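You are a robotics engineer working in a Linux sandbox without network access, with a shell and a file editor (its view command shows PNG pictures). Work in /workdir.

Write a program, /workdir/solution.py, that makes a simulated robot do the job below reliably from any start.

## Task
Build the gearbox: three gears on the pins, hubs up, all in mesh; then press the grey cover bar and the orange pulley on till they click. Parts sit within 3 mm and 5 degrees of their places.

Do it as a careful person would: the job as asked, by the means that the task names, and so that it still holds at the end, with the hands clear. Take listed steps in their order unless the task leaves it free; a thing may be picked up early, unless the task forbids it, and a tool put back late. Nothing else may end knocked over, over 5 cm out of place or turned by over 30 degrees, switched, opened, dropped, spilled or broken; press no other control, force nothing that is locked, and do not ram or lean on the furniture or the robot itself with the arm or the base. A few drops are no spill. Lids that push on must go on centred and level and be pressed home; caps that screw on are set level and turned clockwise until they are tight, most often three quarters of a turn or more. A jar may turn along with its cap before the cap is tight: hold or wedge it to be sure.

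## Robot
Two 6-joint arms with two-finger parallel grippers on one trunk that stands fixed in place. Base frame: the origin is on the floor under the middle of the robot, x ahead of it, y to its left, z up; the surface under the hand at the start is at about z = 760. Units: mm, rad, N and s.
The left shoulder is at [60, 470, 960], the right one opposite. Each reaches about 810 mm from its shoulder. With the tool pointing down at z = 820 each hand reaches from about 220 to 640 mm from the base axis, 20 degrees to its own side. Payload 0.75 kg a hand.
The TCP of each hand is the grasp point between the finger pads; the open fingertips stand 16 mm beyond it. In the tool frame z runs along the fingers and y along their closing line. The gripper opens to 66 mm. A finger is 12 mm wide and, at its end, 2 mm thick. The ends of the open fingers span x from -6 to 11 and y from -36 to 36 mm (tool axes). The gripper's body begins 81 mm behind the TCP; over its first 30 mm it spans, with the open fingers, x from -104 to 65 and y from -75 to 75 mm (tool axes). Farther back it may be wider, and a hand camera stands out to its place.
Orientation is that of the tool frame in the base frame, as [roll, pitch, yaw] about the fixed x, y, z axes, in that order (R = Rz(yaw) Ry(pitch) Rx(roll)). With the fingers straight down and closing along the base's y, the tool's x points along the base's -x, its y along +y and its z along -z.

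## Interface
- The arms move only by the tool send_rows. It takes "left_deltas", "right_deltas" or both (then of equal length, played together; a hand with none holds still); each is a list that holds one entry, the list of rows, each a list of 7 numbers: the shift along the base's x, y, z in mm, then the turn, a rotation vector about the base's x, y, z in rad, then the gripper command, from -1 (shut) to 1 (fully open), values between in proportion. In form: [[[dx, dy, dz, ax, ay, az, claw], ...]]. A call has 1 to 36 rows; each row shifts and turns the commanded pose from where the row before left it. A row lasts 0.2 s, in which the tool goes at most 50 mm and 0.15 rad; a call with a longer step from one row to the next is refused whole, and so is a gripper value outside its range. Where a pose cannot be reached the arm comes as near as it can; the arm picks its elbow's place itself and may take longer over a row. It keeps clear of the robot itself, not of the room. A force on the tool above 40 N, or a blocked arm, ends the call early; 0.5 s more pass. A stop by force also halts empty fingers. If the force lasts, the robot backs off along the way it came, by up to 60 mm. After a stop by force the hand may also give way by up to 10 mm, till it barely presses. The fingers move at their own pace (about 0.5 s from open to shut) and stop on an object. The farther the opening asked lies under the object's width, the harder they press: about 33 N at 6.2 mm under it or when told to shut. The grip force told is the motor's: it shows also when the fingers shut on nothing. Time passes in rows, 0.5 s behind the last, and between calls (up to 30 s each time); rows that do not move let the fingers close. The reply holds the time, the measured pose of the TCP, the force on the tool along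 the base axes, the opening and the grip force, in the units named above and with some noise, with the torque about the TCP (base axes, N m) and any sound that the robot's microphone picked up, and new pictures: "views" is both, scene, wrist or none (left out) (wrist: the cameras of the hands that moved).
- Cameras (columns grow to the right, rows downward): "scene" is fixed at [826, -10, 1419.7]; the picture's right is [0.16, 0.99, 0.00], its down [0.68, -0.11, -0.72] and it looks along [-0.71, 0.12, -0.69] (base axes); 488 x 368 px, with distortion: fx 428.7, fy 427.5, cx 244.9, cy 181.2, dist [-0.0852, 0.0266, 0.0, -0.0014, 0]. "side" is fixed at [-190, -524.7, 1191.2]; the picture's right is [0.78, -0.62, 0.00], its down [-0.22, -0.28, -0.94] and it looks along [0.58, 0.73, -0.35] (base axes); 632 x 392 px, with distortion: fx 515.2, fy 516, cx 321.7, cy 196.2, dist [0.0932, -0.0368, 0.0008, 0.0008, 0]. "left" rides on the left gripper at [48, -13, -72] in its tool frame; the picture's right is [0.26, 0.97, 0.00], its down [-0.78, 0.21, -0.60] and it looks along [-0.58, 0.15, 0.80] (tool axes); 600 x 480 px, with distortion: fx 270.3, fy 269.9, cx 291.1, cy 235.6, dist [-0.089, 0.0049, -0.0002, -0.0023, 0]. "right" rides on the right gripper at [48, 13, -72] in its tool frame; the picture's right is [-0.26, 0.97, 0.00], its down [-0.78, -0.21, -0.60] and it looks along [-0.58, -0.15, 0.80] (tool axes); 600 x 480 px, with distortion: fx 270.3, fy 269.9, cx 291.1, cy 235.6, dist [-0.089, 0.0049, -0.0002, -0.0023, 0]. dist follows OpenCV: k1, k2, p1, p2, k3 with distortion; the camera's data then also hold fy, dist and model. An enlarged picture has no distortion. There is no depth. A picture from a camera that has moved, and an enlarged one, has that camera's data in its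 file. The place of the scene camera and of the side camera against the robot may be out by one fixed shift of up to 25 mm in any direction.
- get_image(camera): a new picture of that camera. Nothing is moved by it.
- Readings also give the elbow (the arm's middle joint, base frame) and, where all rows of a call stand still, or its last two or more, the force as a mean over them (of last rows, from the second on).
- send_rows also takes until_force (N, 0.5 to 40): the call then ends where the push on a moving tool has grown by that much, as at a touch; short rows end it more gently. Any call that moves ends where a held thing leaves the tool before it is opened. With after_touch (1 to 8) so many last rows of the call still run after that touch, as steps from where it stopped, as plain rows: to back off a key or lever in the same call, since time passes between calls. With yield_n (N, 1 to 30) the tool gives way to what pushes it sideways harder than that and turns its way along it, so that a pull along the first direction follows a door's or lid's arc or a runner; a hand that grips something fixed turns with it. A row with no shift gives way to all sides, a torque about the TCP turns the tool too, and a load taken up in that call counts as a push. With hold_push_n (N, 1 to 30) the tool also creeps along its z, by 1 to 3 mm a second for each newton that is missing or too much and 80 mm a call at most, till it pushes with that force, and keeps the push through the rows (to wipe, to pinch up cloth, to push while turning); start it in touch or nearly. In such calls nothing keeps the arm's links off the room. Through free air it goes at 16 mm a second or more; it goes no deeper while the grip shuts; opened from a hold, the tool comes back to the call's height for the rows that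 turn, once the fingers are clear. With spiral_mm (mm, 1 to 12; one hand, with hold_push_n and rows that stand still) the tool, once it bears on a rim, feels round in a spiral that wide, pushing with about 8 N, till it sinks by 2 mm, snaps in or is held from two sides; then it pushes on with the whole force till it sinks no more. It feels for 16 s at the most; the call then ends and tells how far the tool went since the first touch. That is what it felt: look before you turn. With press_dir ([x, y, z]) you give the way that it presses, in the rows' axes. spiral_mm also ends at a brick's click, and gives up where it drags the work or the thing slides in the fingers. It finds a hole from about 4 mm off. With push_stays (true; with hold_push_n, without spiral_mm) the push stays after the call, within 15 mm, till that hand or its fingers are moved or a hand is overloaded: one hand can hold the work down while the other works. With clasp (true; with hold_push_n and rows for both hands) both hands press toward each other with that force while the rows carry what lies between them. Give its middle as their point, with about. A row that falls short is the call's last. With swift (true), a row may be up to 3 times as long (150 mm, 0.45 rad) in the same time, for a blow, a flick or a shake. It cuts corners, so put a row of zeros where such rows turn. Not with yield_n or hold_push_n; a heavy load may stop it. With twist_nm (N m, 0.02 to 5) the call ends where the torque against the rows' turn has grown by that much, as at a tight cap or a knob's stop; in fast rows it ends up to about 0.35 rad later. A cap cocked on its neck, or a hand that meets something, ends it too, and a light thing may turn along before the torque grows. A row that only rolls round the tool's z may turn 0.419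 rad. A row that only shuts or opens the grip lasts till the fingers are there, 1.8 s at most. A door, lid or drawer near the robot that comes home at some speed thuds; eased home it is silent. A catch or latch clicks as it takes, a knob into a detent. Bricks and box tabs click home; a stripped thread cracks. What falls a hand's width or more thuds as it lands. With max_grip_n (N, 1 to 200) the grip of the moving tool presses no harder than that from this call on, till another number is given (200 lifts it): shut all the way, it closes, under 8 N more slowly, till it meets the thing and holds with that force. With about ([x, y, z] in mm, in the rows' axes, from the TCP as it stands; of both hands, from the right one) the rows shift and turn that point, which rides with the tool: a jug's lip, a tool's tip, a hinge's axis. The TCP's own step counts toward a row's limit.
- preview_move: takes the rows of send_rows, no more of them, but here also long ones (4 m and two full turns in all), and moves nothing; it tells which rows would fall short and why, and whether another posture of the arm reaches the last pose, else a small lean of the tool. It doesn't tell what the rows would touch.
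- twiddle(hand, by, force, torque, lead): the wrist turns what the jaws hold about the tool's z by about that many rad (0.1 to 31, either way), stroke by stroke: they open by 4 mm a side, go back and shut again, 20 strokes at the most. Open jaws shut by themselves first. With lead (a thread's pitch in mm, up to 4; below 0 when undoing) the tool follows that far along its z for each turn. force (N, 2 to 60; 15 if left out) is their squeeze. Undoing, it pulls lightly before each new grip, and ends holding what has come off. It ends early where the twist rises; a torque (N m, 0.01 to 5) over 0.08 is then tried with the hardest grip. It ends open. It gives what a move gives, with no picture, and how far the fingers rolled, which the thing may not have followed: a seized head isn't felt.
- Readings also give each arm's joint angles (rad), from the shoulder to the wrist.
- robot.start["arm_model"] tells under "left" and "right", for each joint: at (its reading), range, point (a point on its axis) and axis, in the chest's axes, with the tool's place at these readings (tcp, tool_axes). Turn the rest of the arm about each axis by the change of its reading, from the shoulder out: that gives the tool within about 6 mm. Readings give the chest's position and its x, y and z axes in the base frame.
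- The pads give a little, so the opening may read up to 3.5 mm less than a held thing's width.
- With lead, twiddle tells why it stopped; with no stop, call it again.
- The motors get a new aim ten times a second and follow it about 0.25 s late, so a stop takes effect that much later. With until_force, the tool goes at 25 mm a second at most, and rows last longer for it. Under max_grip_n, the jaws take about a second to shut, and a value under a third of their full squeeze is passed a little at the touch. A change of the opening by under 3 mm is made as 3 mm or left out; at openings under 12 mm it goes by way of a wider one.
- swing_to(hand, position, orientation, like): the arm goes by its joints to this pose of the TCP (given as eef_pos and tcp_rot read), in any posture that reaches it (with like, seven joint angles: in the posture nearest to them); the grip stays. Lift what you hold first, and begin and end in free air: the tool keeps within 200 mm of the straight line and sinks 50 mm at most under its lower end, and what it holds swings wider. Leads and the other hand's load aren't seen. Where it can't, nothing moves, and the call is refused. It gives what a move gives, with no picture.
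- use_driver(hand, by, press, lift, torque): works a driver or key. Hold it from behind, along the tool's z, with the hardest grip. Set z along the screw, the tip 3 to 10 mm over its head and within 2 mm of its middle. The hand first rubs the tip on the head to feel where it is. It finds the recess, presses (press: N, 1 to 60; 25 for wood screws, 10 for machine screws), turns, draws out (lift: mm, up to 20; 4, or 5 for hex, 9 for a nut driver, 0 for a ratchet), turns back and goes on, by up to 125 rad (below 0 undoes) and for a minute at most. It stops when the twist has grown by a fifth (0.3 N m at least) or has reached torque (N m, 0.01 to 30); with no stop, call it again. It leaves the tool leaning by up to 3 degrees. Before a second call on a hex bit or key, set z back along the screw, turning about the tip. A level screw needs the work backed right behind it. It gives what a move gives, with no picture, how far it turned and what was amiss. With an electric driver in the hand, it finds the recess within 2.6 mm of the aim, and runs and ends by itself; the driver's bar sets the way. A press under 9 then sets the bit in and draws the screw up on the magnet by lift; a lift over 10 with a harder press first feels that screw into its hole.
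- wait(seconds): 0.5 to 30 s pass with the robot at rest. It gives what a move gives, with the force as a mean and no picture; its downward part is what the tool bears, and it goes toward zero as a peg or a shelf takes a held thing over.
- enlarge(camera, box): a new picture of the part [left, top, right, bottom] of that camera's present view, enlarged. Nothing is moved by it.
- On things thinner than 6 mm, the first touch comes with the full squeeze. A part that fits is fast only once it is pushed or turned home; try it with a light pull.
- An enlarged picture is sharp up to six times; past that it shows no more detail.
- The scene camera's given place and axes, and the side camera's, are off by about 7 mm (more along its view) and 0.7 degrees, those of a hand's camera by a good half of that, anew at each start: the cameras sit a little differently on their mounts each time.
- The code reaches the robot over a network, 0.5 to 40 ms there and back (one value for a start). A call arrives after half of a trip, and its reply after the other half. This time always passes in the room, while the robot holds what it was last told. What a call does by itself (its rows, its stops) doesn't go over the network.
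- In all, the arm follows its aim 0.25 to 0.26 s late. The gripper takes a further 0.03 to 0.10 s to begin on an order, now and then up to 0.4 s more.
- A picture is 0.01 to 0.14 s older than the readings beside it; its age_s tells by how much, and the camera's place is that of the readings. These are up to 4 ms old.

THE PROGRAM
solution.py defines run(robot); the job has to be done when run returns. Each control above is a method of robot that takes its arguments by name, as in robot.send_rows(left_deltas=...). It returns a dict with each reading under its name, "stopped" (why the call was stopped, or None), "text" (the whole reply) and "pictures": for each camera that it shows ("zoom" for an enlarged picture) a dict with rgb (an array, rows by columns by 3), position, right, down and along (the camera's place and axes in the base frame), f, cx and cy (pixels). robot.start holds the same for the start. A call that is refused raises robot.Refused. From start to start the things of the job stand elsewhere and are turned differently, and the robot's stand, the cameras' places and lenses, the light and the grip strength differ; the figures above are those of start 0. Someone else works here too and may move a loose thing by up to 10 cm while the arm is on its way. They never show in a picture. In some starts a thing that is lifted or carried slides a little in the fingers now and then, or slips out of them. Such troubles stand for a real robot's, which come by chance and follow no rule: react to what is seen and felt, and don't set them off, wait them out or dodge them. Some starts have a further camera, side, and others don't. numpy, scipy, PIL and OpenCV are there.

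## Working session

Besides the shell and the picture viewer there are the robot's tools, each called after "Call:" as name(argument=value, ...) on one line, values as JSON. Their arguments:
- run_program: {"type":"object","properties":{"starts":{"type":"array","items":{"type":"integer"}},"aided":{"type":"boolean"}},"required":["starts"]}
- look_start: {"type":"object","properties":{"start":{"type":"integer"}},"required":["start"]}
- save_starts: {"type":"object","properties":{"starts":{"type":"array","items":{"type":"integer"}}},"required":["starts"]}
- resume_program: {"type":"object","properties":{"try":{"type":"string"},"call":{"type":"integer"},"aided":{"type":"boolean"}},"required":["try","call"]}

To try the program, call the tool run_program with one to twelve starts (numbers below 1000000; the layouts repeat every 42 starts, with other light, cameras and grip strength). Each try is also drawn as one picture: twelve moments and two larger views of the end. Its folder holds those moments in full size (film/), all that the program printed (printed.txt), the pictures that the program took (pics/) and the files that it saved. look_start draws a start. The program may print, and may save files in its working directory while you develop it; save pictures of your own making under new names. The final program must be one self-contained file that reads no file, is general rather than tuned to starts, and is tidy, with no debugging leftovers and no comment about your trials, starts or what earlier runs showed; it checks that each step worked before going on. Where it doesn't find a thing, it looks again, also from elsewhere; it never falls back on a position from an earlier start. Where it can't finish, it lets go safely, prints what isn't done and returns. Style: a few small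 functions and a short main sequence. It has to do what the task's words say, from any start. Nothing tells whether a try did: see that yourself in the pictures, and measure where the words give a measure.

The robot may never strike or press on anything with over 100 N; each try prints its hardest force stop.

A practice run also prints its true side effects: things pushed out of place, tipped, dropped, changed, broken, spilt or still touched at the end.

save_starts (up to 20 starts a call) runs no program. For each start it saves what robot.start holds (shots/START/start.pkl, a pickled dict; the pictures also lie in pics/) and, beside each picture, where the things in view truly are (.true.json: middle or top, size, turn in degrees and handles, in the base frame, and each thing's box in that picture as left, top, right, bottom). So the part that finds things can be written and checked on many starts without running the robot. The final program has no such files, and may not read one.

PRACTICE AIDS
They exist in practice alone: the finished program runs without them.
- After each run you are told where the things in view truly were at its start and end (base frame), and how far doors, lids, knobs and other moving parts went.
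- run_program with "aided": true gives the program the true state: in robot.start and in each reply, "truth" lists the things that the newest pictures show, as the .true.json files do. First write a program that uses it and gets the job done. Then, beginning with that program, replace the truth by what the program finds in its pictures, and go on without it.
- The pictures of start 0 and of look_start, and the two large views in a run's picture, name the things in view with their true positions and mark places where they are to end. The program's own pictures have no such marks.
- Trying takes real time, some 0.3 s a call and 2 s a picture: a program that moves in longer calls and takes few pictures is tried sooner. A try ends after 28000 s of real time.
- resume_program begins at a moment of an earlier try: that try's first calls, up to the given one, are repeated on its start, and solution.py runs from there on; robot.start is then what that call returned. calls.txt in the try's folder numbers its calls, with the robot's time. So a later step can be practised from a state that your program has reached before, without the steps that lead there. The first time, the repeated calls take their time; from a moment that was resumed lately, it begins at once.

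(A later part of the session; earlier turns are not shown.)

View /workdir/v/a.png

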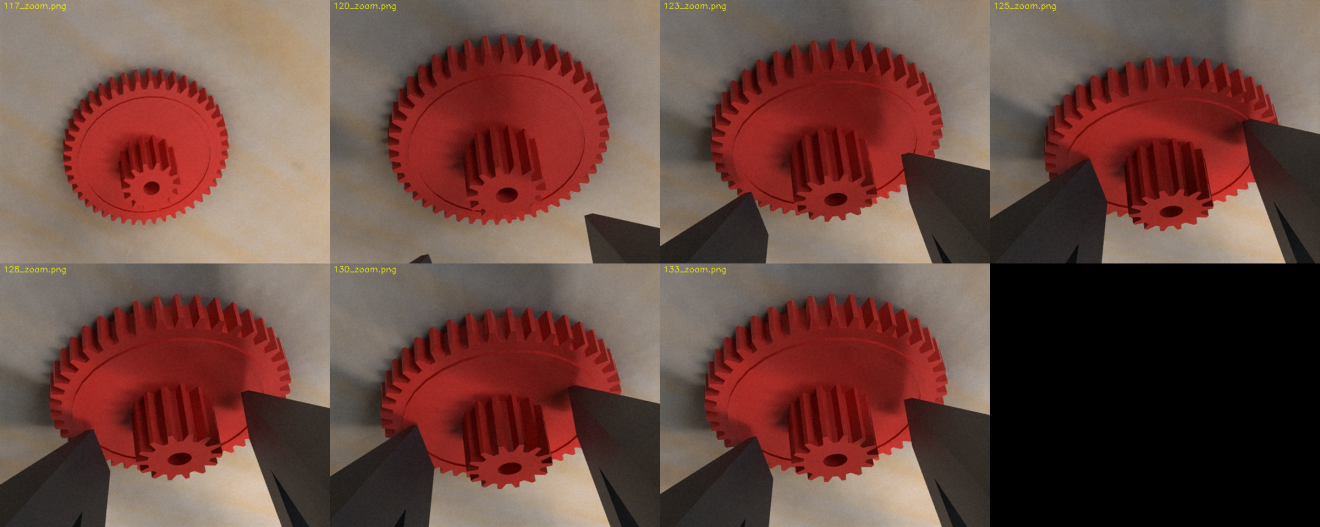

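Call:
run_program(starts=[4206,4207,4209,4212,4214,4215,4217,4228,4231,4236], aided=false)

```text
start 4206: the program ran to its end; ended at 622 s after 340 calls; force stops 0; side effects: none; picture: runs/064_start4206/film.png
truly, at the start (base frame, mm): gearbox base middle [375.0, 47.0, 794.0], turned -71.0 degrees; white gear middle [341.0, -90.0, 768.0], turned 121.0 degrees; red gear middle [453.0, -134.0, 768.0], turned -93.0 degrees; blue gear middle [385.0, 208.0, 776.0], turned -134.0 degrees; cover bar middle [262.0, -11.0, 764.0], turned 79.0 degrees; pulley middle [397.0, -215.0, 766.0], turned 112.0 degrees; tester contact spring middle [521.0, 182.0, 785.0], slid to -0.0 (shut 0.0, open 2.0); test button middle [526.0, 138.0, 780.0], slid to -0.0 (shut 0.0, open 2.0); yellow battery tester middle [545.0, 155.0, 774.0], turned -94.0 degrees; green practice board middle [495.0, -35.0, 774.0], turned -90.0 degrees; steel board holder middle [495.0, -35.0, 767.0], turned -90.0 degrees; soldering iron middle [561.0, -155.0, 799.0], turned -90.0 degrees; first bay contact spring middle [576.0, 30.0, 791.0], slid to -0.0 (shut 0.0, open 2.0); yellow bell button middle [552.0, 323.0, 779.0], slid to -0.0 (shut 0.0, open 2.0); second bay contact spring middle [577.0, -4.0, 791.0], slid to -0.0 (shut 0.0, open 2.0); soldering iron rest middle [560.0, -140.0, 783.0], turned -90.0 degrees
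truly, at the end (base frame, mm): gearbox base middle [389.0, -1.0, 794.0], turned -71.0 degrees; white gear middle [380.0, 26.0, 800.0], turned 101.0 degrees; red gear middle [389.0, -2.0, 807.0], turned -77.0 degrees; blue gear middle [400.0, -33.0, 822.0], turned -174.0 degrees; cover bar middle [389.0, -1.0, 821.0], turned -71.0 degrees; pulley middle [400.0, -33.0, 832.0], turned 131.0 degrees; empty white reel middle [435.0, -595.0, 772.0], turned -70.0 degrees; servo dial middle [552.0, 370.0, 790.0], turned to 0.0 degrees (shut 0.0, open 180.0); motor switch middle [543.0, 419.0, 782.0], slid to 0.0 (shut 0.0, open 12.0); board power switch middle [541.0, 457.0, 782.0], slid to 0.0 (shut 0.0, open 12.0); yellow bell button middle [552.0, 323.0, 779.0], slid to -0.0 (shut 0.0, open 2.0); tester contact spring middle [521.0, 182.0, 785.0], slid to -0.0 (shut 0.0, open 2.0); mug middle [530.0, -670.0, 807.0], turned -120.0 degrees; experiment board middle [600.0, 360.0, 780.0], turned -87.0 degrees; test button middle [526.0, 138.0, 780.0], slid to -0.0 (shut 0.0, open 2.0); kitchen scale tare button middle [524.0, -525.0, 779.0], slid to -0.0 (shut 0.0, open 2.0)
truly, parts that move: tester contact spring slides from 0 (shut) to 2 (open) mm: -0 at the start, -0 to -0 on the way, -0 at the end; test button slides from 0 (shut) to 2 (open) mm: -0 at the start, -0 to -0 on the way, -0 at the end; first bay contact spring slides from 0 (shut) to 2 (open) mm: -0 at the start, -0 to -0 on the way, -0 at the end; yellow bell button slides from 0 (shut) to 2 (open) mm: -0 at the start, -0 to -0 on the way, -0 at the end; second bay contact spring slides from 0 (shut) to 2 (open) mm: -0 at the start, -0 to -0 on the way, -0 at the end; servo dial turns from 0 (shut) to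 180 (open) degrees: 0 at the start, 0 to 0 on the way, 0 at the end; motor switch slides from 0 (shut) to 12 (open) mm: 0 at the start, 0 to 0 on the way, 0 at the end; board power switch slides from 0 (shut) to 12 (open) mm: 0 at the start, 0 to 0 on the way, 0 at the end

start 4207: the program ran to its end; ended at 556 s after 323 calls; force stops 0; side effects: none; picture: runs/064_start4207/film.png
truly, at the start (base frame, mm): gearbox base middle [393.0, -41.0, 794.0], turned -90.0 degrees; white gear middle [339.0, -285.0, 768.0], turned 40.0 degrees; red gear middle [456.0, 123.0, 768.0], turned -50.0 degrees; blue gear middle [392.0, 220.0, 776.0], turned -105.0 degrees; cover bar middle [278.0, 48.0, 764.0], turned 106.0 degrees; pulley middle [317.0, -204.0, 766.0], turned -98.0 degrees; test button middle [526.0, 138.0, 780.0], slid to -0.0 (shut 0.0, open 2.0); yellow battery tester middle [545.0, 155.0, 774.0], turned -94.0 degrees; yellow bell button middle [552.0, 323.0, 779.0], slid to -0.0 (shut 0.0, open 2.0); first bay contact spring middle [576.0, 30.0, 791.0], slid to -0.0 (shut 0.0, open 2.0); green practice board middle [495.0, -35.0, 774.0], turned -90.0 degrees; steel board holder middle [495.0, -35.0, 767.0], turned -90.0 degrees; servo dial middle [552.0, 370.0, 790.0], turned to 0.0 degrees (shut 0.0, open 180.0); second bay contact spring middle [577.0, -4.0, 791.0], slid to -0.0 (shut 0.0, open 2.0); yellow propeller middle [650.0, 270.0, 806.0], turned to -0.0 degrees (shut 0.0, open 360.0); white battery charger middle [620.0, 15.0, 777.0], turned -88.0 degrees
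truly, at the end (base frame, mm): gearbox base middle [393.0, -41.0, 794.0], turned -90.0 degrees; white gear middle [394.0, -13.0, 800.0], turned -23.0 degrees; red gear middle [393.0, -41.0, 807.0], turned -64.0 degrees; blue gear middle [393.0, -75.0, 822.0], turned 172.0 degrees; cover bar middle [393.0, -41.0, 821.0], turned -90.0 degrees; pulley middle [393.0, -75.0, 832.0], turned -82.0 degrees; empty white reel middle [435.0, -595.0, 772.0], turned -70.0 degrees; motor switch middle [543.0, 419.0, 782.0], slid to 0.0 (shut 0.0, open 12.0); servo dial middle [552.0, 370.0, 790.0], turned to 0.0 degrees (shut 0.0, open 180.0); kitchen scale tare button middle [524.0, -525.0, 779.0], slid to -0.0 (shut 0.0, open 2.0); yellow bell button middle [552.0, 323.0, 779.0], slid to -0.0 (shut 0.0, open 2.0); tester contact spring middle [521.0, 182.0, 785.0], slid to -0.0 (shut 0.0, open 2.0); soldering iron middle [561.0, -155.0, 799.0], turned -90.0 degrees; experiment board middle [600.0, 360.0, 780.0], turned -87.0 degrees; test button middle [526.0, 138.0, 780.0], slid to -0.0 (shut 0.0, open 2.0); kitchen scale middle [610.0, -470.0, 769.0], turned -90.0 degrees
truly, parts that move: test button slides from 0 (shut) to 2 (open) mm: -0 at the start, -0 to -0 on the way, -0 at the end; yellow bell button slides from 0 (shut) to 2 (open) mm: -0 at the start, -0 to -0 on the way, -0 at the end; first bay contact spring slides from 0 (shut) to 2 (open) mm: -0 at the start, -0 to -0 on the way, -0 at the end; servo dial turns from 0 (shut) to 180 (open) degrees: 0 at the start, 0 to 0 on the way, 0 at the end; second bay contact spring slides from 0 (shut) to 2 (open) mm: -0 at the start, -0 to -0 on the way, -0 at the end; yellow propeller turns from 0 (shut) to 360 (open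) degrees: -0 at the start, -0 to -0 on the way, -0 at the end; motor switch slides from 0 (shut) to 12 (open) mm: 0 at the start, 0 to 0 on the way, 0 at the end; kitchen scale tare button slides from 0 (shut) to 2 (open) mm: -0 at the start, -0 to -0 on the way, -0 at the end

start 4209: the program ran to its end; ended at 565 s after 315 calls; force stops 0; side effects: none; picture: runs/064_start4209/film.png
truly, at the start (base frame, mm): gearbox base middle [480.0, 3.0, 794.0], turned -74.0 degrees; white gear middle [450.0, -161.0, 768.0], turned -129.0 degrees; red gear middle [358.0, 153.0, 768.0], turned -91.0 degrees; blue gear middle [422.0, -237.0, 776.0], turned -173.0 degrees; cover bar middle [359.0, -60.0, 764.0], turned -100.0 degrees; pulley middle [526.0, -227.0, 766.0], turned 46.0 degrees; soldering iron middle [661.0, -155.0, 799.0], turned -90.0 degrees; green practice board middle [595.0, -35.0, 774.0], turned -90.0 degrees; steel board holder middle [595.0, -35.0, 767.0], turned -90.0 degrees; soldering iron rest middle [660.0, -140.0, 783.0], turned -90.0 degrees; white battery charger middle [720.0, 15.0, 777.0], turned -88.0 degrees; test button middle [626.0, 138.0, 780.0], slid to -0.0 (shut 0.0, open 2.0); soldering iron lead middle [773.0, -284.0, 766.0]
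truly, at the end (base frame, mm): gearbox base middle [481.0, 3.0, 794.0], turned -74.0 degrees; white gear middle [473.0, 30.0, 800.0], turned -99.0 degrees; red gear middle [481.0, 2.0, 807.0], turned -114.0 degrees; blue gear middle [490.0, -29.0, 822.0], turned 175.0 degrees; cover bar middle [481.0, 3.0, 821.0], turned -74.0 degrees; pulley middle [490.0, -29.0, 832.0], turned 37.0 degrees; empty white reel middle [535.0, -595.0, 772.0], turned -70.0 degrees; kitchen scale tare button middle [624.0, -525.0, 779.0], slid to -0.0 (shut 0.0, open 2.0); motor switch middle [643.0, 419.0, 782.0], slid to 0.0 (shut 0.0, open 12.0); top desk drawer middle [485.0, -519.0, 618.0], slid to 0.0 (shut 0.0, open 360.0); servo dial middle [652.0, 370.0, 790.0], turned to 0.0 degrees (shut 0.0, open 180.0)
truly, parts that move: test button slides from 0 (shut) to 2 (open) mm: -0 at the start, -0 to -0 on the way, -0 at the end; servo dial turns from 0 (shut) to 180 (open) degrees: 0 at the start, 0 to 0 on the way, 0 at the end; motor switch slides from 0 (shut) to 12 (open) mm: 0 at the start, 0 to 0 on the way, 0 at the end; yellow bell button slides from 0 (shut) to 2 (open) mm: -0 at the start, -0 to -0 on the way, -0 at the end; kitchen scale tare button slides from 0 (shut) to 2 (open) mm: -0 at the start, -0 to -0 on the way, -0 at the end; top desk drawer slides from 0 (shut) to 360 (open) mm: 0 at the start, 0 to 0 on the way, 0 at the end; spray head slides from 0 (shut) to 5 (open) mm: -0 at the start, -0 to -0 on the way, -0 at the end; yellow propeller turns from 0 (shut) to 360 (open) degrees: -0 at the start, -0 to -0 on the way, -0 at the end

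start 4212: the program ran to its end; ended at 2226 s after 1003 calls; force stops 0; side effects: none; picture: runs/064_start4212/film.png
truly, at the start (base frame, mm): gearbox base middle [477.0, -17.0, 794.0], turned -99.0 degrees; white gear middle [372.0, -276.0, 768.0], turned 130.0 degrees; red gear middle [354.0, 165.0, 768.0], turned -46.0 degrees; blue gear middle [524.0, 181.0, 776.0], turned -102.0 degrees; cover bar middle [375.0, -60.0, 764.0], turned -99.0 degrees; pulley middle [463.0, -205.0, 766.0], turned 125.0 degrees; green practice board middle [595.0, -35.0, 774.0], turned -90.0 degrees; steel board holder middle [595.0, -35.0, 767.0], turned -90.0 degrees
truly, at the end (base frame, mm): gearbox base middle [432.0, -55.0, 794.0], turned -99.0 degrees; white gear middle [350.0, -208.0, 770.0], turned 45.0 degrees; red gear middle [354.0, 165.0, 768.0], turned -46.0 degrees; blue gear middle [524.0, 181.0, 776.0], turned -102.0 degrees; cover bar middle [375.0, -60.0, 764.0], turned -99.0 degrees; pulley middle [463.0, -205.0, 766.0], turned 125.0 degrees; empty white reel middle [535.0, -595.0, 772.0], turned -70.0 degrees; kitchen scale tare button middle [624.0, -525.0, 779.0], slid to -0.0 (shut 0.0, open 2.0); servo dial middle [653.0, 369.0, 790.0], turned to 0.0 degrees (shut 0.0, open 180.0)
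truly, parts that move: servo dial turns from 0 (shut) to 180 (open) degrees: 0 at the start, 0 to 0 on the way, 0 at the end; yellow bell button slides from 0 (shut) to 2 (open) mm: -0 at the start, -0 to -0 on the way, -0 at the end; motor switch slides from 0 (shut) to 12 (open) mm: 0 at the start, 0 to 0 on the way, 0 at the end; test button slides from 0 (shut) to 2 (open) mm: -0 at the start, -0 to -0 on the way, -0 at the end; kitchen scale tare button slides from 0 (shut) to 2 (open) mm: -0 at the start, -0 to -0 on the way, -0 at the end; top desk drawer slides from 0 (shut) to 360 (open) mm: 0 at the start, 0 to 0 on the way, 0 at the end; spray head slides from 0 (shut) to 5 (open) mm: -0 at the start, -0 to -0 on the way, -0 at the end; soldering switch slides from 0 (shut) to 12 (open) mm: 0 at the start, 0 to 0 on the way, 0 at the end
Not fitted: white gear, red gear, blue gear, cover bar, pulley (the white gear is nowhere to be seen).

start 4214: the program ran to its end; ended at 600 s after 326 calls; force stops 0; side effects: none; picture: runs/064_start4214/film.png
truly, at the start (base frame, mm): gearbox base middle [464.0, 8.0, 794.0], turned 75.0 degrees; white gear middle [449.0, -233.0, 768.0], turned -32.0 degrees; red gear middle [389.0, 160.0, 768.0], turned -120.0 degrees; blue gear middle [476.0, 205.0, 776.0], turned -71.0 degrees; cover bar middle [362.0, -47.0, 764.0], turned -83.0 degrees; pulley middle [533.0, -118.0, 766.0], turned 14.0 degrees; green practice board middle [595.0, -35.0, 774.0], turned -90.0 degrees; steel board holder middle [595.0, -35.0, 767.0], turned -90.0 degrees; test button middle [626.0, 138.0, 780.0], slid to -0.0 (shut 0.0, open 2.0); soldering iron middle [661.0, -156.0, 799.0], turned -90.0 degrees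; soldering iron rest middle [660.0, -140.0, 783.0], turned -90.0 degrees; yellow battery tester middle [645.0, 155.0, 774.0], turned -94.0 degrees; yellow bell button middle [652.0, 323.0, 779.0], slid to -0.0 (shut 0.0, open 2.0); second bay contact spring middle [677.0, -4.0, 791.0], slid to -0.0 (shut 0.0, open 2.0); servo dial middle [653.0, 369.0, 790.0], turned to 0.0 degrees (shut 0.0, open 180.0); motor switch middle [643.0, 419.0, 782.0], slid to 0.0 (shut 0.0, open 12.0)
truly, at the end (base frame, mm): gearbox base middle [465.0, 8.0, 794.0], turned 75.0 degrees; white gear middle [457.0, -19.0, 800.0], turned -8.0 degrees; red gear middle [465.0, 9.0, 807.0], turned -156.0 degrees; blue gear middle [473.0, 41.0, 822.0], turned -87.0 degrees; cover bar middle [465.0, 8.0, 821.0], turned 75.0 degrees; pulley middle [473.0, 41.0, 832.0], turned 2.0 degrees; empty white reel middle [535.0, -595.0, 772.0], turned -70.0 degrees; motor switch middle [643.0, 419.0, 782.0], slid to 0.0 (shut 0.0, open 12.0); servo dial middle [653.0, 369.0, 790.0], turned to 0.0 degrees (shut 0.0, open 180.0); board power switch middle [641.0, 457.0, 782.0], slid to 0.0 (shut 0.0, open 12.0); yellow bell button middle [652.0, 323.0, 779.0], slid to -0.0 (shut 0.0, open 2.0)
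truly, parts that move: test button slides from 0 (shut) to 2 (open) mm: -0 at the start, -0 to -0 on the way, -0 at the end; yellow bell button slides from 0 (shut) to 2 (open) mm: -0 at the start, -0 to -0 on the way, -0 at the end; second bay contact spring slides from 0 (shut) to 2 (open) mm: -0 at the start, -0 to -0 on the way, -0 at the end; servo dial turns from 0 (shut) to 180 (open) degrees: 0 at the start, 0 to 0 on the way, 0 at the end; motor switch slides from 0 (shut) to 12 (open) mm: 0 at the start, 0 to 0 on the way, 0 at the end; yellow propeller turns from 0 (shut) to 360 (open) degrees: -0 at the start, -0 to -0 on the way, -0 at the end; kitchen scale tare button slides from 0 (shut) to 2 (open) mm: -0 at the start, -0 to -0 on the way, -0 at the end; top desk drawer slides from 0 (shut) to 360 (open) mm: 0 at the start, 0 to 0 on the way, 0 at the end

start 4215: the program ran to its end; ended at 521 s after 290 calls; force stops 0; side effects: none; picture: runs/064_start4215/film.png
truly, at the start (base frame, mm): gearbox base middle [379.0, -51.0, 794.0], turned -90.0 degrees; white gear middle [318.0, 97.0, 768.0], turned -141.0 degrees; red gear middle [443.0, 144.0, 768.0], turned -13.0 degrees; blue gear middle [359.0, 216.0, 776.0], turned 157.0 degrees; cover bar middle [294.0, -58.0, 764.0], turned -76.0 degrees; pulley middle [462.0, -178.0, 766.0], turned 4.0 degrees; soldering iron middle [561.0, -156.0, 799.0], turned -90.0 degrees; test button middle [526.0, 138.0, 780.0], slid to -0.0 (shut 0.0, open 2.0); yellow battery tester middle [545.0, 155.0, 774.0], turned -94.0 degrees; soldering iron rest middle [560.0, -140.0, 783.0], turned -90.0 degrees; green practice board middle [495.0, -35.0, 774.0], turned -90.0 degrees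; steel board holder middle [495.0, -35.0, 767.0], turned -90.0 degrees; yellow bell button middle [552.0, 323.0, 779.0], slid to -0.0 (shut 0.0, open 2.0); white battery charger middle [620.0, 15.0, 777.0], turned -88.0 degrees; servo dial middle [553.0, 369.0, 790.0], turned to 0.0 degrees (shut 0.0, open 180.0); yellow propeller middle [650.0, 270.0, 806.0], turned to -0.0 degrees (shut 0.0, open 360.0)
truly, at the end (base frame, mm): gearbox base middle [379.0, -51.0, 794.0], turned -90.0 degrees; white gear middle [378.0, -23.0, 800.0], turned -142.0 degrees; red gear middle [378.0, -52.0, 807.0], turned -32.0 degrees; blue gear middle [379.0, -85.0, 822.0], turned 76.0 degrees; cover bar middle [379.0, -51.0, 821.0], turned -90.0 degrees; pulley middle [379.0, -85.0, 832.0], turned 18.0 degrees; empty white reel middle [435.0, -595.0, 772.0], turned -70.0 degrees; servo dial middle [553.0, 369.0, 790.0], turned to 0.0 degrees (shut 0.0, open 180.0); motor switch middle [543.0, 419.0, 782.0], slid to 0.0 (shut 0.0, open 12.0); mug middle [530.0, -670.0, 807.0], turned -120.0 degrees; board power switch middle [541.0, 457.0, 782.0], slid to 0.0 (shut 0.0, open 12.0); yellow bell button middle [552.0, 323.0, 779.0], slid to -0.0 (shut 0.0, open 2.0); top desk drawer middle [385.0, -519.0, 618.0], slid to 0.0 (shut 0.0, open 360.0); experiment board middle [600.0, 360.0, 780.0], turned -87.0 degrees; test button middle [526.0, 138.0, 780.0], slid to -0.0 (shut 0.0, open 2.0); yellow battery tester middle [545.0, 155.0, 774.0], turned -94.0 degrees
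truly, parts that move: test button slides from 0 (shut) to 2 (open) mm: -0 at the start, -0 to -0 on the way, -0 at the end; yellow bell button slides from 0 (shut) to 2 (open) mm: -0 at the start, -0 to -0 on the way, -0 at the end; servo dial turns from 0 (shut) to 180 (open) degrees: 0 at the start, 0 to 0 on the way, 0 at the end; yellow propeller turns from 0 (shut) to 360 (open) degrees: -0 at the start, -0 to -0 on the way, -0 at the end; motor switch slides from 0 (shut) to 12 (open) mm: 0 at the start, 0 to 0 on the way, 0 at the end; board power switch slides from 0 (shut) to 12 (open) mm: 0 at the start, 0 to 0 on the way, 0 at the end; top desk drawer slides from 0 (shut) to 360 (open) mm: 0 at the start, 0 to 0 on the way, 0 at the end; spray head slides from 0 (shut) to 5 (open) mm: -0 at the start, -0 to -0 on the way, -0 at the end

start 4217: the program ran to its end; ended at 675 s after 365 calls; force stops 0; side effects: none; picture: runs/064_start4217/film.png
truly, at the start (base frame, mm): gearbox base middle [446.0, -78.0, 794.0], turned -97.0 degrees; white gear middle [397.0, 64.0, 768.0], turned 115.0 degrees; red gear middle [430.0, 200.0, 768.0], turned 26.0 degrees; blue gear middle [469.0, 63.0, 776.0], turned -106.0 degrees; cover bar middle [349.0, -59.0, 764.0], turned -77.0 degrees; pulley middle [538.0, 45.0, 766.0], turned 106.0 degrees; test button middle [626.0, 138.0, 780.0], slid to -0.0 (shut 0.0, open 2.0); green practice board middle [595.0, -35.0, 774.0], turned -90.0 degrees; steel board holder middle [595.0, -35.0, 767.0], turned -90.0 degrees; yellow battery tester middle [645.0, 155.0, 774.0], turned -94.0 degrees; yellow bell button middle [652.0, 323.0, 779.0], slid to -0.0 (shut 0.0, open 2.0); servo dial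 middle [653.0, 369.0, 790.0], turned to 0.0 degrees (shut 0.0, open 180.0)
truly, at the end (base frame, mm): gearbox base middle [446.0, -79.0, 794.0], turned -97.0 degrees; white gear middle [449.0, -51.0, 800.0], turned 96.0 degrees; red gear middle [446.0, -80.0, 807.0], turned -27.0 degrees; blue gear middle [442.0, -112.0, 822.0], turned -133.0 degrees; cover bar middle [446.0, -79.0, 821.0], turned -97.0 degrees; pulley middle [442.0, -112.0, 832.0], turned 56.0 degrees; empty white reel middle [535.0, -595.0, 772.0], turned -70.0 degrees
truly, parts that move: test button slides from 0 (shut) to 2 (open) mm: -0 at the start, -0 to -0 on the way, -0 at the end; yellow bell button slides from 0 (shut) to 2 (open) mm: -0 at the start, -0 to -0 on the way, -0 at the end; servo dial turns from 0 (shut) to 180 (open) degrees: 0 at the start, 0 to 0 on the way, 0 at the end; motor switch slides from 0 (shut) to 12 (open) mm: 0 at the start, 0 to 0 on the way, 0 at the end; board power switch slides from 0 (shut) to 12 (open) mm: 0 at the start, 0 to 0 on the way, 0 at the end; yellow propeller turns from 0 (shut) to 360 (open) degrees: -0 at the start, -0 to -0 on the way, -0 at the end; spray head slides from 0 (shut) to 5 (open) mm: -0 at the start, -0 to -0 on the way, -0 at the end; soldering switch slides from 0 (shut) to 12 (open) mm: 0 at the start, 0 to 0 on the way, 0 at the end

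start 4228: the program ran to its end; ended at 693 s after 384 calls; force stops 0; side effects: none; picture: runs/064_start4228/film.png
truly, at the start (base frame, mm): gearbox base middle [414.0, -152.0, 794.0], turned -13.0 degrees; white gear middle [459.0, 87.0, 768.0], turned -120.0 degrees; red gear middle [430.0, 208.0, 768.0], turned -4.0 degrees; blue gear middle [517.0, 11.0, 776.0], turned -173.0 degrees; cover bar middle [348.0, 186.0, 764.0], turned 94.0 degrees; pulley middle [444.0, 7.0, 766.0], turned 83.0 degrees; green practice board middle [595.0, 65.0, 774.0], turned -90.0 degrees; soldering iron middle [661.0, -56.0, 799.0], turned -90.0 degrees; steel board holder middle [595.0, 65.0, 767.0], turned -90.0 degrees; soldering iron rest middle [660.0, -40.0, 783.0], turned -90.0 degrees
truly, at the end (base frame, mm): gearbox base middle [415.0, -152.0, 794.0], turned -13.0 degrees; white gear middle [387.0, -146.0, 800.0], turned -133.0 degrees; red gear middle [415.0, -152.0, 807.0], turned -41.0 degrees; blue gear middle [448.0, -159.0, 822.0], turned -174.0 degrees; cover bar middle [415.0, -152.0, 821.0], turned -13.0 degrees; pulley middle [448.0, -159.0, 832.0], turned 70.0 degrees; empty white reel middle [535.0, -495.0, 772.0], turned -70.0 degrees; kitchen scale tare button middle [624.0, -425.0, 779.0], slid to -0.0 (shut 0.0, open 2.0); top desk drawer middle [485.0, -419.0, 618.0], slid to 0.0 (shut 0.0, open 360.0); test button middle [626.0, 238.0, 780.0], slid to -0.0 (shut 0.0, open 2.0)
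truly, parts that move: test button slides from 0 (shut) to 2 (open) mm: -0 at the start, -0 to -0 on the way, -0 at the end; kitchen scale tare button slides from 0 (shut) to 2 (open) mm: -0 at the start, -0 to -0 on the way, -0 at the end; top desk drawer slides from 0 (shut) to 360 (open) mm: 0 at the start, 0 to 0 on the way, 0 at the end; yellow bell button slides from 0 (shut) to 2 (open) mm: -0 at the start, -0 to -0 on the way, -0 at the end; yellow propeller turns from 0 (shut) to 360 (open) degrees: -0 at the start, -0 to -0 on the way, -0 at the end; servo dial turns from 0 (shut) to 180 (open) degrees: 0 at the start, 0 to 0 on the way, 0 at the end; spray head slides from 0 (shut) to 5 (open) mm: -0 at the start, -0 to -0 on the way, -0 at the end

start 4231: the program ran to its end; ended at 658 s after 350 calls; force stops 0; side effects: none; picture: runs/064_start4231/film.png
truly, at the start (base frame, mm): gearbox base middle [493.0, 18.0, 794.0], turned 92.0 degrees; white gear middle [461.0, -135.0, 768.0], turned 119.0 degrees; red gear middle [377.0, 165.0, 768.0], turned -7.0 degrees; blue gear middle [507.0, 159.0, 776.0], turned -73.0 degrees; cover bar middle [365.0, -101.0, 764.0], turned -113.0 degrees; pulley middle [555.0, -146.0, 766.0], turned -95.0 degrees; green practice board middle [595.0, -35.0, 774.0], turned -90.0 degrees; steel board holder middle [595.0, -35.0, 767.0], turned -90.0 degrees; soldering iron middle [661.0, -156.0, 799.0], turned -90.0 degrees; soldering iron rest middle [660.0, -140.0, 783.0], turned -90.0 degrees
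truly, at the end (base frame, mm): gearbox base middle [493.0, 18.0, 794.0], turned 92.0 degrees; white gear middle [494.0, -10.0, 800.0], turned 121.0 degrees; red gear middle [493.0, 19.0, 807.0], turned -42.0 degrees; blue gear middle [492.0, 52.0, 822.0], turned -88.0 degrees; cover bar middle [493.0, 18.0, 821.0], turned 92.0 degrees; pulley middle [492.0, 52.0, 832.0], turned -58.0 degrees; empty white reel middle [535.0, -595.0, 772.0], turned -70.0 degrees; motor switch middle [643.0, 419.0, 782.0], slid to 0.0 (shut 0.0, open 12.0); servo dial middle [653.0, 369.0, 790.0], turned to 0.0 degrees (shut 0.0, open 180.0); board power switch middle [641.0, 457.0, 782.0], slid to 0.0 (shut 0.0, open 12.0); yellow bell button middle [652.0, 323.0, 779.0], slid to -0.0 (shut 0.0, open 2.0)
truly, parts that move: motor switch slides from 0 (shut) to 12 (open) mm: 0 at the start, 0 to 0 on the way, 0 at the end; servo dial turns from 0 (shut) to 180 (open) degrees: 0 at the start, 0 to 0 on the way, 0 at the end; board power switch slides from 0 (shut) to 12 (open) mm: 0 at the start, 0 to 0 on the way, 0 at the end; test button slides from 0 (shut) to 2 (open) mm: -0 at the start, -0 to -0 on the way, -0 at the end; second bay contact spring slides from 0 (shut) to 2 (open) mm: -0 at the start, -0 to -0 on the way, -0 at the end; yellow bell button slides from 0 (shut) to 2 (open) mm: -0 at the start, -0 to -0 on the way, -0 at the end; spray head slides from 0 (shut) to 5 (open) mm: -0 at the start, -0 to -0 on the way, -0 at the end; yellow propeller turns from 0 (shut) to 360 (open) degrees: -0 at the start, -0 to -0 on the way, -0 at the end

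start 4236: the program ran to its end; ended at 538 s after 301 calls; force stops 0; side effects: none; picture: runs/064_start4236/film.png
truly, at the start (base frame, mm): gearbox base middle [338.0, -110.0, 794.0], turned 99.0 degrees; white gear middle [267.0, -299.0, 768.0], turned 153.0 degrees; red gear middle [383.0, 70.0, 768.0], turned 66.0 degrees; blue gear middle [325.0, 198.0, 776.0], turned 72.0 degrees; cover bar middle [252.0, 44.0, 764.0], turned -89.0 degrees; pulley middle [243.0, -136.0, 766.0], turned 178.0 degrees; soldering iron middle [561.0, -155.0, 799.0], turned -90.0 degrees; test button middle [526.0, 138.0, 780.0], slid to -0.0 (shut 0.0, open 2.0); green practice board middle [495.0, -35.0, 774.0], turned -90.0 degrees; steel board holder middle [495.0, -35.0, 767.0], turned -90.0 degrees; yellow battery tester middle [545.0, 155.0, 774.0], turned -94.0 degrees; soldering iron rest middle [560.0, -140.0, 783.0], turned -90.0 degrees; first bay contact spring middle [576.0, 30.0, 791.0], slid to -0.0 (shut 0.0, open 2.0); second bay contact spring middle [577.0, -4.0, 791.0], slid to -0.0 (shut 0.0, open 2.0)
truly, at the end (base frame, mm): gearbox base middle [334.0, -91.0, 794.0], turned 103.0 degrees; white gear middle [340.0, -119.0, 800.0], turned 136.0 degrees; red gear middle [334.0, -91.0, 807.0], turned 35.0 degrees; blue gear middle [326.0, -59.0, 822.0], turned 2.0 degrees; cover bar middle [334.0, -91.0, 821.0], turned 103.0 degrees; pulley middle [326.0, -59.0, 832.0], turned -130.0 degrees; empty white reel middle [435.0, -595.0, 772.0], turned -70.0 degrees; servo dial middle [552.0, 370.0, 790.0], turned to 0.0 degrees (shut 0.0, open 180.0); motor switch middle [543.0, 419.0, 782.0], slid to 0.0 (shut 0.0, open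 12.0); yellow bell button middle [552.0, 323.0, 779.0], slid to -0.0 (shut 0.0, open 2.0); board power switch middle [541.0, 457.0, 782.0], slid to 0.0 (shut 0.0, open 12.0); kitchen scale tare button middle [524.0, -525.0, 779.0], slid to -0.0 (shut 0.0, open 2.0); soldering iron middle [561.0, -155.0, 799.0], turned -90.0 degrees; test button middle [526.0, 138.0, 780.0], slid to -0.0 (shut 0.0, open 2.0); experiment board middle [600.0, 360.0, 780.0], turned -87.0 degrees; yellow battery tester middle [545.0, 155.0, 774.0], turned -94.0 degrees
truly, parts that move: test button slides from 0 (shut) to 2 (open) mm: -0 at the start, -0 to -0 on the way, -0 at the end; first bay contact spring slides from 0 (shut) to 2 (open) mm: -0 at the start, -0 to -0 on the way, -0 at the end; second bay contact spring slides from 0 (shut) to 2 (open) mm: -0 at the start, -0 to -0 on the way, -0 at the end; servo dial turns from 0 (shut) to 180 (open) degrees: 0 at the start, 0 to 0 on the way, 0 at the end; motor switch slides from 0 (shut) to 12 (open) mm: 0 at the start, 0 to 0 on the way, 0 at the end; board power switch slides from 0 (shut) to 12 (open) mm: 0 at the start, 0 to 0 on the way, 0 at the end; yellow bell button slides from 0 (shut) to 2 (open) mm: -0 at the start, -0 to -0 on the way, -0 at the end; top desk drawer slides from 0 (shut) to 360 (open) mm: 0 at the start, 0 to 0 on the way, 0 at the end
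```

```bash
cd /workdir; ls runs/064_start4212 | head -30; ls runs/064_start4212/pics | wc -l; cat runs/064_start4212/printed.txt; ls runs/064_start4212/film
```

```text
calls.txt
film
film.png
pics
printed.txt
solution.py
1442
Not fitted: white gear, red gear, blue gear, cover bar, pulley (the white gear is nowhere to be seen).
00_0s.png
01_65s.png
02_172s.png
03_457s.png
04_618s.png
05_902s.png
06_1022s.png
07_1271s.png
08_1412s.png
09_1757s.png
10_1835s.png
11_2226s.png
```

View /workdir/runs/064_start4212/film.png

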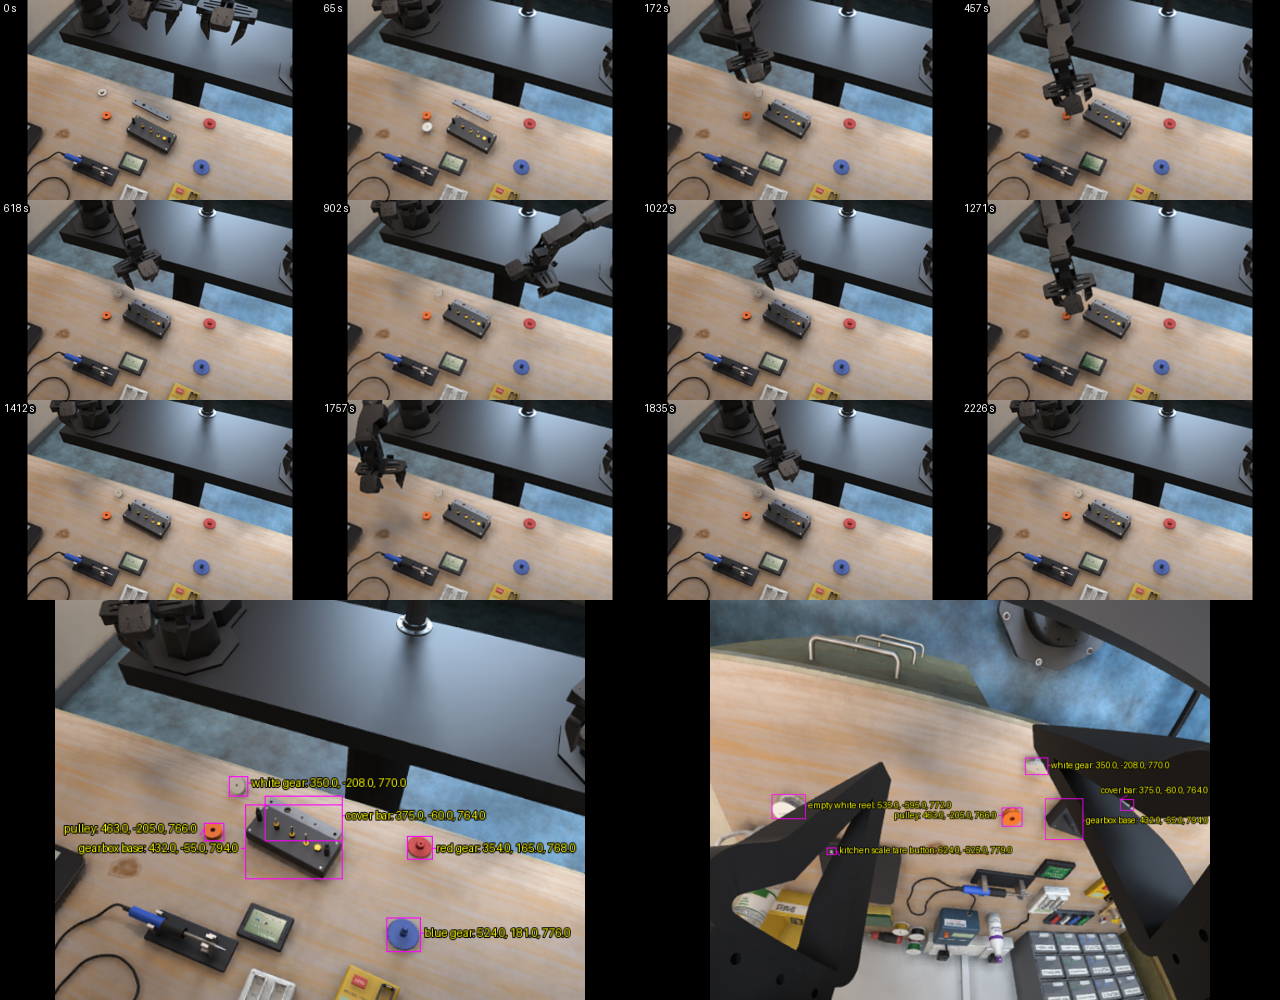

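```bash
cd /workdir; head -110 runs/064_start4212/calls.txt | cut -c1-200; ls runs/064_start4212/pics | head -120 | tr '\n' ' '
```

```text
1 1.0 s send_rows
2 4.5 s send_rows
3 4.6 s get_image
4 5.7 s send_rows
5 9.2 s send_rows
6 9.2 s get_image
7 9.4 s get_image
8 9.5 s get_image
9 9.7 s enlarge
10 11.6 s send_rows
11 15.3 s send_rows
12 15.3 s enlarge
13 20.0 s send_rows
14 20.0 s enlarge
15 21.0 s get_image
16 21.1 s enlarge
17 22.1 s get_image
18 22.6 s enlarge
19 22.8 s get_image
20 23.4 s enlarge
21 23.7 s get_image
22 24.3 s enlarge
23 24.5 s get_image
24 25.0 s enlarge
25 25.6 s get_image
26 26.2 s enlarge
27 27.2 s send_rows
28 30.8 s send_rows
29 30.8 s enlarge
30 32.1 s send_rows
31 37.9 s send_rows
32 37.9 s enlarge
33 43.3 s send_rows
34 43.3 s enlarge
35 48.7 s send_rows
36 48.7 s enlarge
37 49.9 s send_rows
38 51.4 s send_rows
39 51.4 s enlarge
40 59.5 s send_rows
41 59.6 s enlarge
42 61.8 s send_rows
43 65.3 s send_rows
44 65.3 s get_image
45 65.4 s enlarge
46 66.4 s enlarge
47 66.6 s enlarge
48 66.9 s enlarge
49 67.5 s enlarge
50 68.5 s send_rows
51 73.5 s send_rows
52 73.5 s enlarge
53 76.8 s get_image
54 76.9 s enlarge
55 78.1 s enlarge
56 78.3 s get_image
57 79.0 s enlarge
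58 83.9 s send_rows
59 85.2 s send_rows
60 88.9 s send_rows
61 88.9 s get_image
62 89.0 s enlarge
63 93.6 s send_rows
64 96.1 s send_rows
65 96.2 s enlarge
66 97.3 s send_rows
67 102.8 s send_rows
68 102.9 s enlarge
69 108.2 s send_rows
70 108.3 s enlarge
71 113.8 s send_rows
72 113.9 s enlarge
73 119.4 s send_rows
74 119.5 s enlarge
75 121.1 s send_rows
76 123.1 s send_rows
77 123.1 s enlarge
78 130.8 s send_rows
79 136.5 s send_rows
80 140.5 s send_rows
81 141.6 s send_rows
82 142.7 s send_rows
83 144.5 s send_rows
84 148.4 s send_rows
85 148.4 s get_image
86 148.5 s enlarge
87 149.7 s enlarge
88 149.8 s enlarge
89 150.2 s enlarge
90 152.3 s get_image
91 152.8 s enlarge
92 154.4 s enlarge
93 156.2 s enlarge
94 158.3 s enlarge
95 160.1 s enlarge
96 162.2 s enlarge
97 163.5 s send_rows
98 167.2 s send_rows
99 167.2 s enlarge
100 168.6 s enlarge
101 169.7 s send_rows
102 172.3 s send_rows
103 172.4 s get_image
104 172.5 s enlarge
105 177.3 s send_rows
106 181.0 s send_rows
107 181.0 s enlarge
108 181.2 s get_image
109 181.3 s enlarge
110 181.5 s enlarge
000_left.json 000_left.png 000_right.json 000_right.png 000_scene.json 000_scene.png 000_side.json 000_side.png 003_left.json 003_left.png 007_right.json 007_right.png 008_scene.json 008_scene.png 009_scene.json 009_scene.png 010_zoom.json 010_zoom.png 014_zoom.json 014_zoom.png 016_zoom.json 016_zoom.png 017_scene.json 017_scene.png 018_zoom.json 018_zoom.png 019_scene.json 019_scene.png 020_zoom.json 020_zoom.png 021_scene.json 021_scene.png 022_zoom.json 022_zoom.png 023_scene.json 023_scene.png 024_zoom.json 024_zoom.png 025_scene.json 025_scene.png 026_zoom.json 026_zoom.png 027_scene.json 027_scene.png 028_zoom.json 028_zoom.png 032_zoom.json 032_zoom.png 036_zoom.json 036_zoom.png 039_zoom.json 039_zoom.png 042_zoom.json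 042_zoom.png 045_zoom.json 045_zoom.png 048_zoom.json 048_zoom.png 052_scene.json 052_scene.png 053_zoom.json 053_zoom.png 054_zoom.json 054_zoom.png 055_zoom.json 055_zoom.png 056_zoom.json 056_zoom.png 057_zoom.json 057_zoom.png 061_zoom.json 061_zoom.png 062_left.json 062_left.png 063_zoom.json 063_zoom.png 064_zoom.json 064_zoom.png 065_scene.json 065_scene.png 066_zoom.json 066_zoom.png 072_right.json 072_right.png 073_zoom.json 073_zoom.png 077_zoom.json 077_zoom.png 081_zoom.json 081_zoom.png 083_zoom.json 083_zoom.png 086_zoom.json 086_zoom.png 089_zoom.json 089_zoom.png 092_zoom.json 092_zoom.png 1000_zoom.json 1000_zoom.png 1001_zoom.json 1001_zoom.png 1002_zoom.json 1002_zoom.png 1003_zoom.json 1003_zoom.png 1006_zoom.json 1006_zoom.png 1008_right.json 1008_right.png 1009_zoom.json 1009_zoom.png 1010_zoom.json 1010_zoom.png 1011_zoom.json 1011_zoom.png 1012_zoom.json 1012_zoom.png 1013_zoom.json 1013_zoom.png 
```

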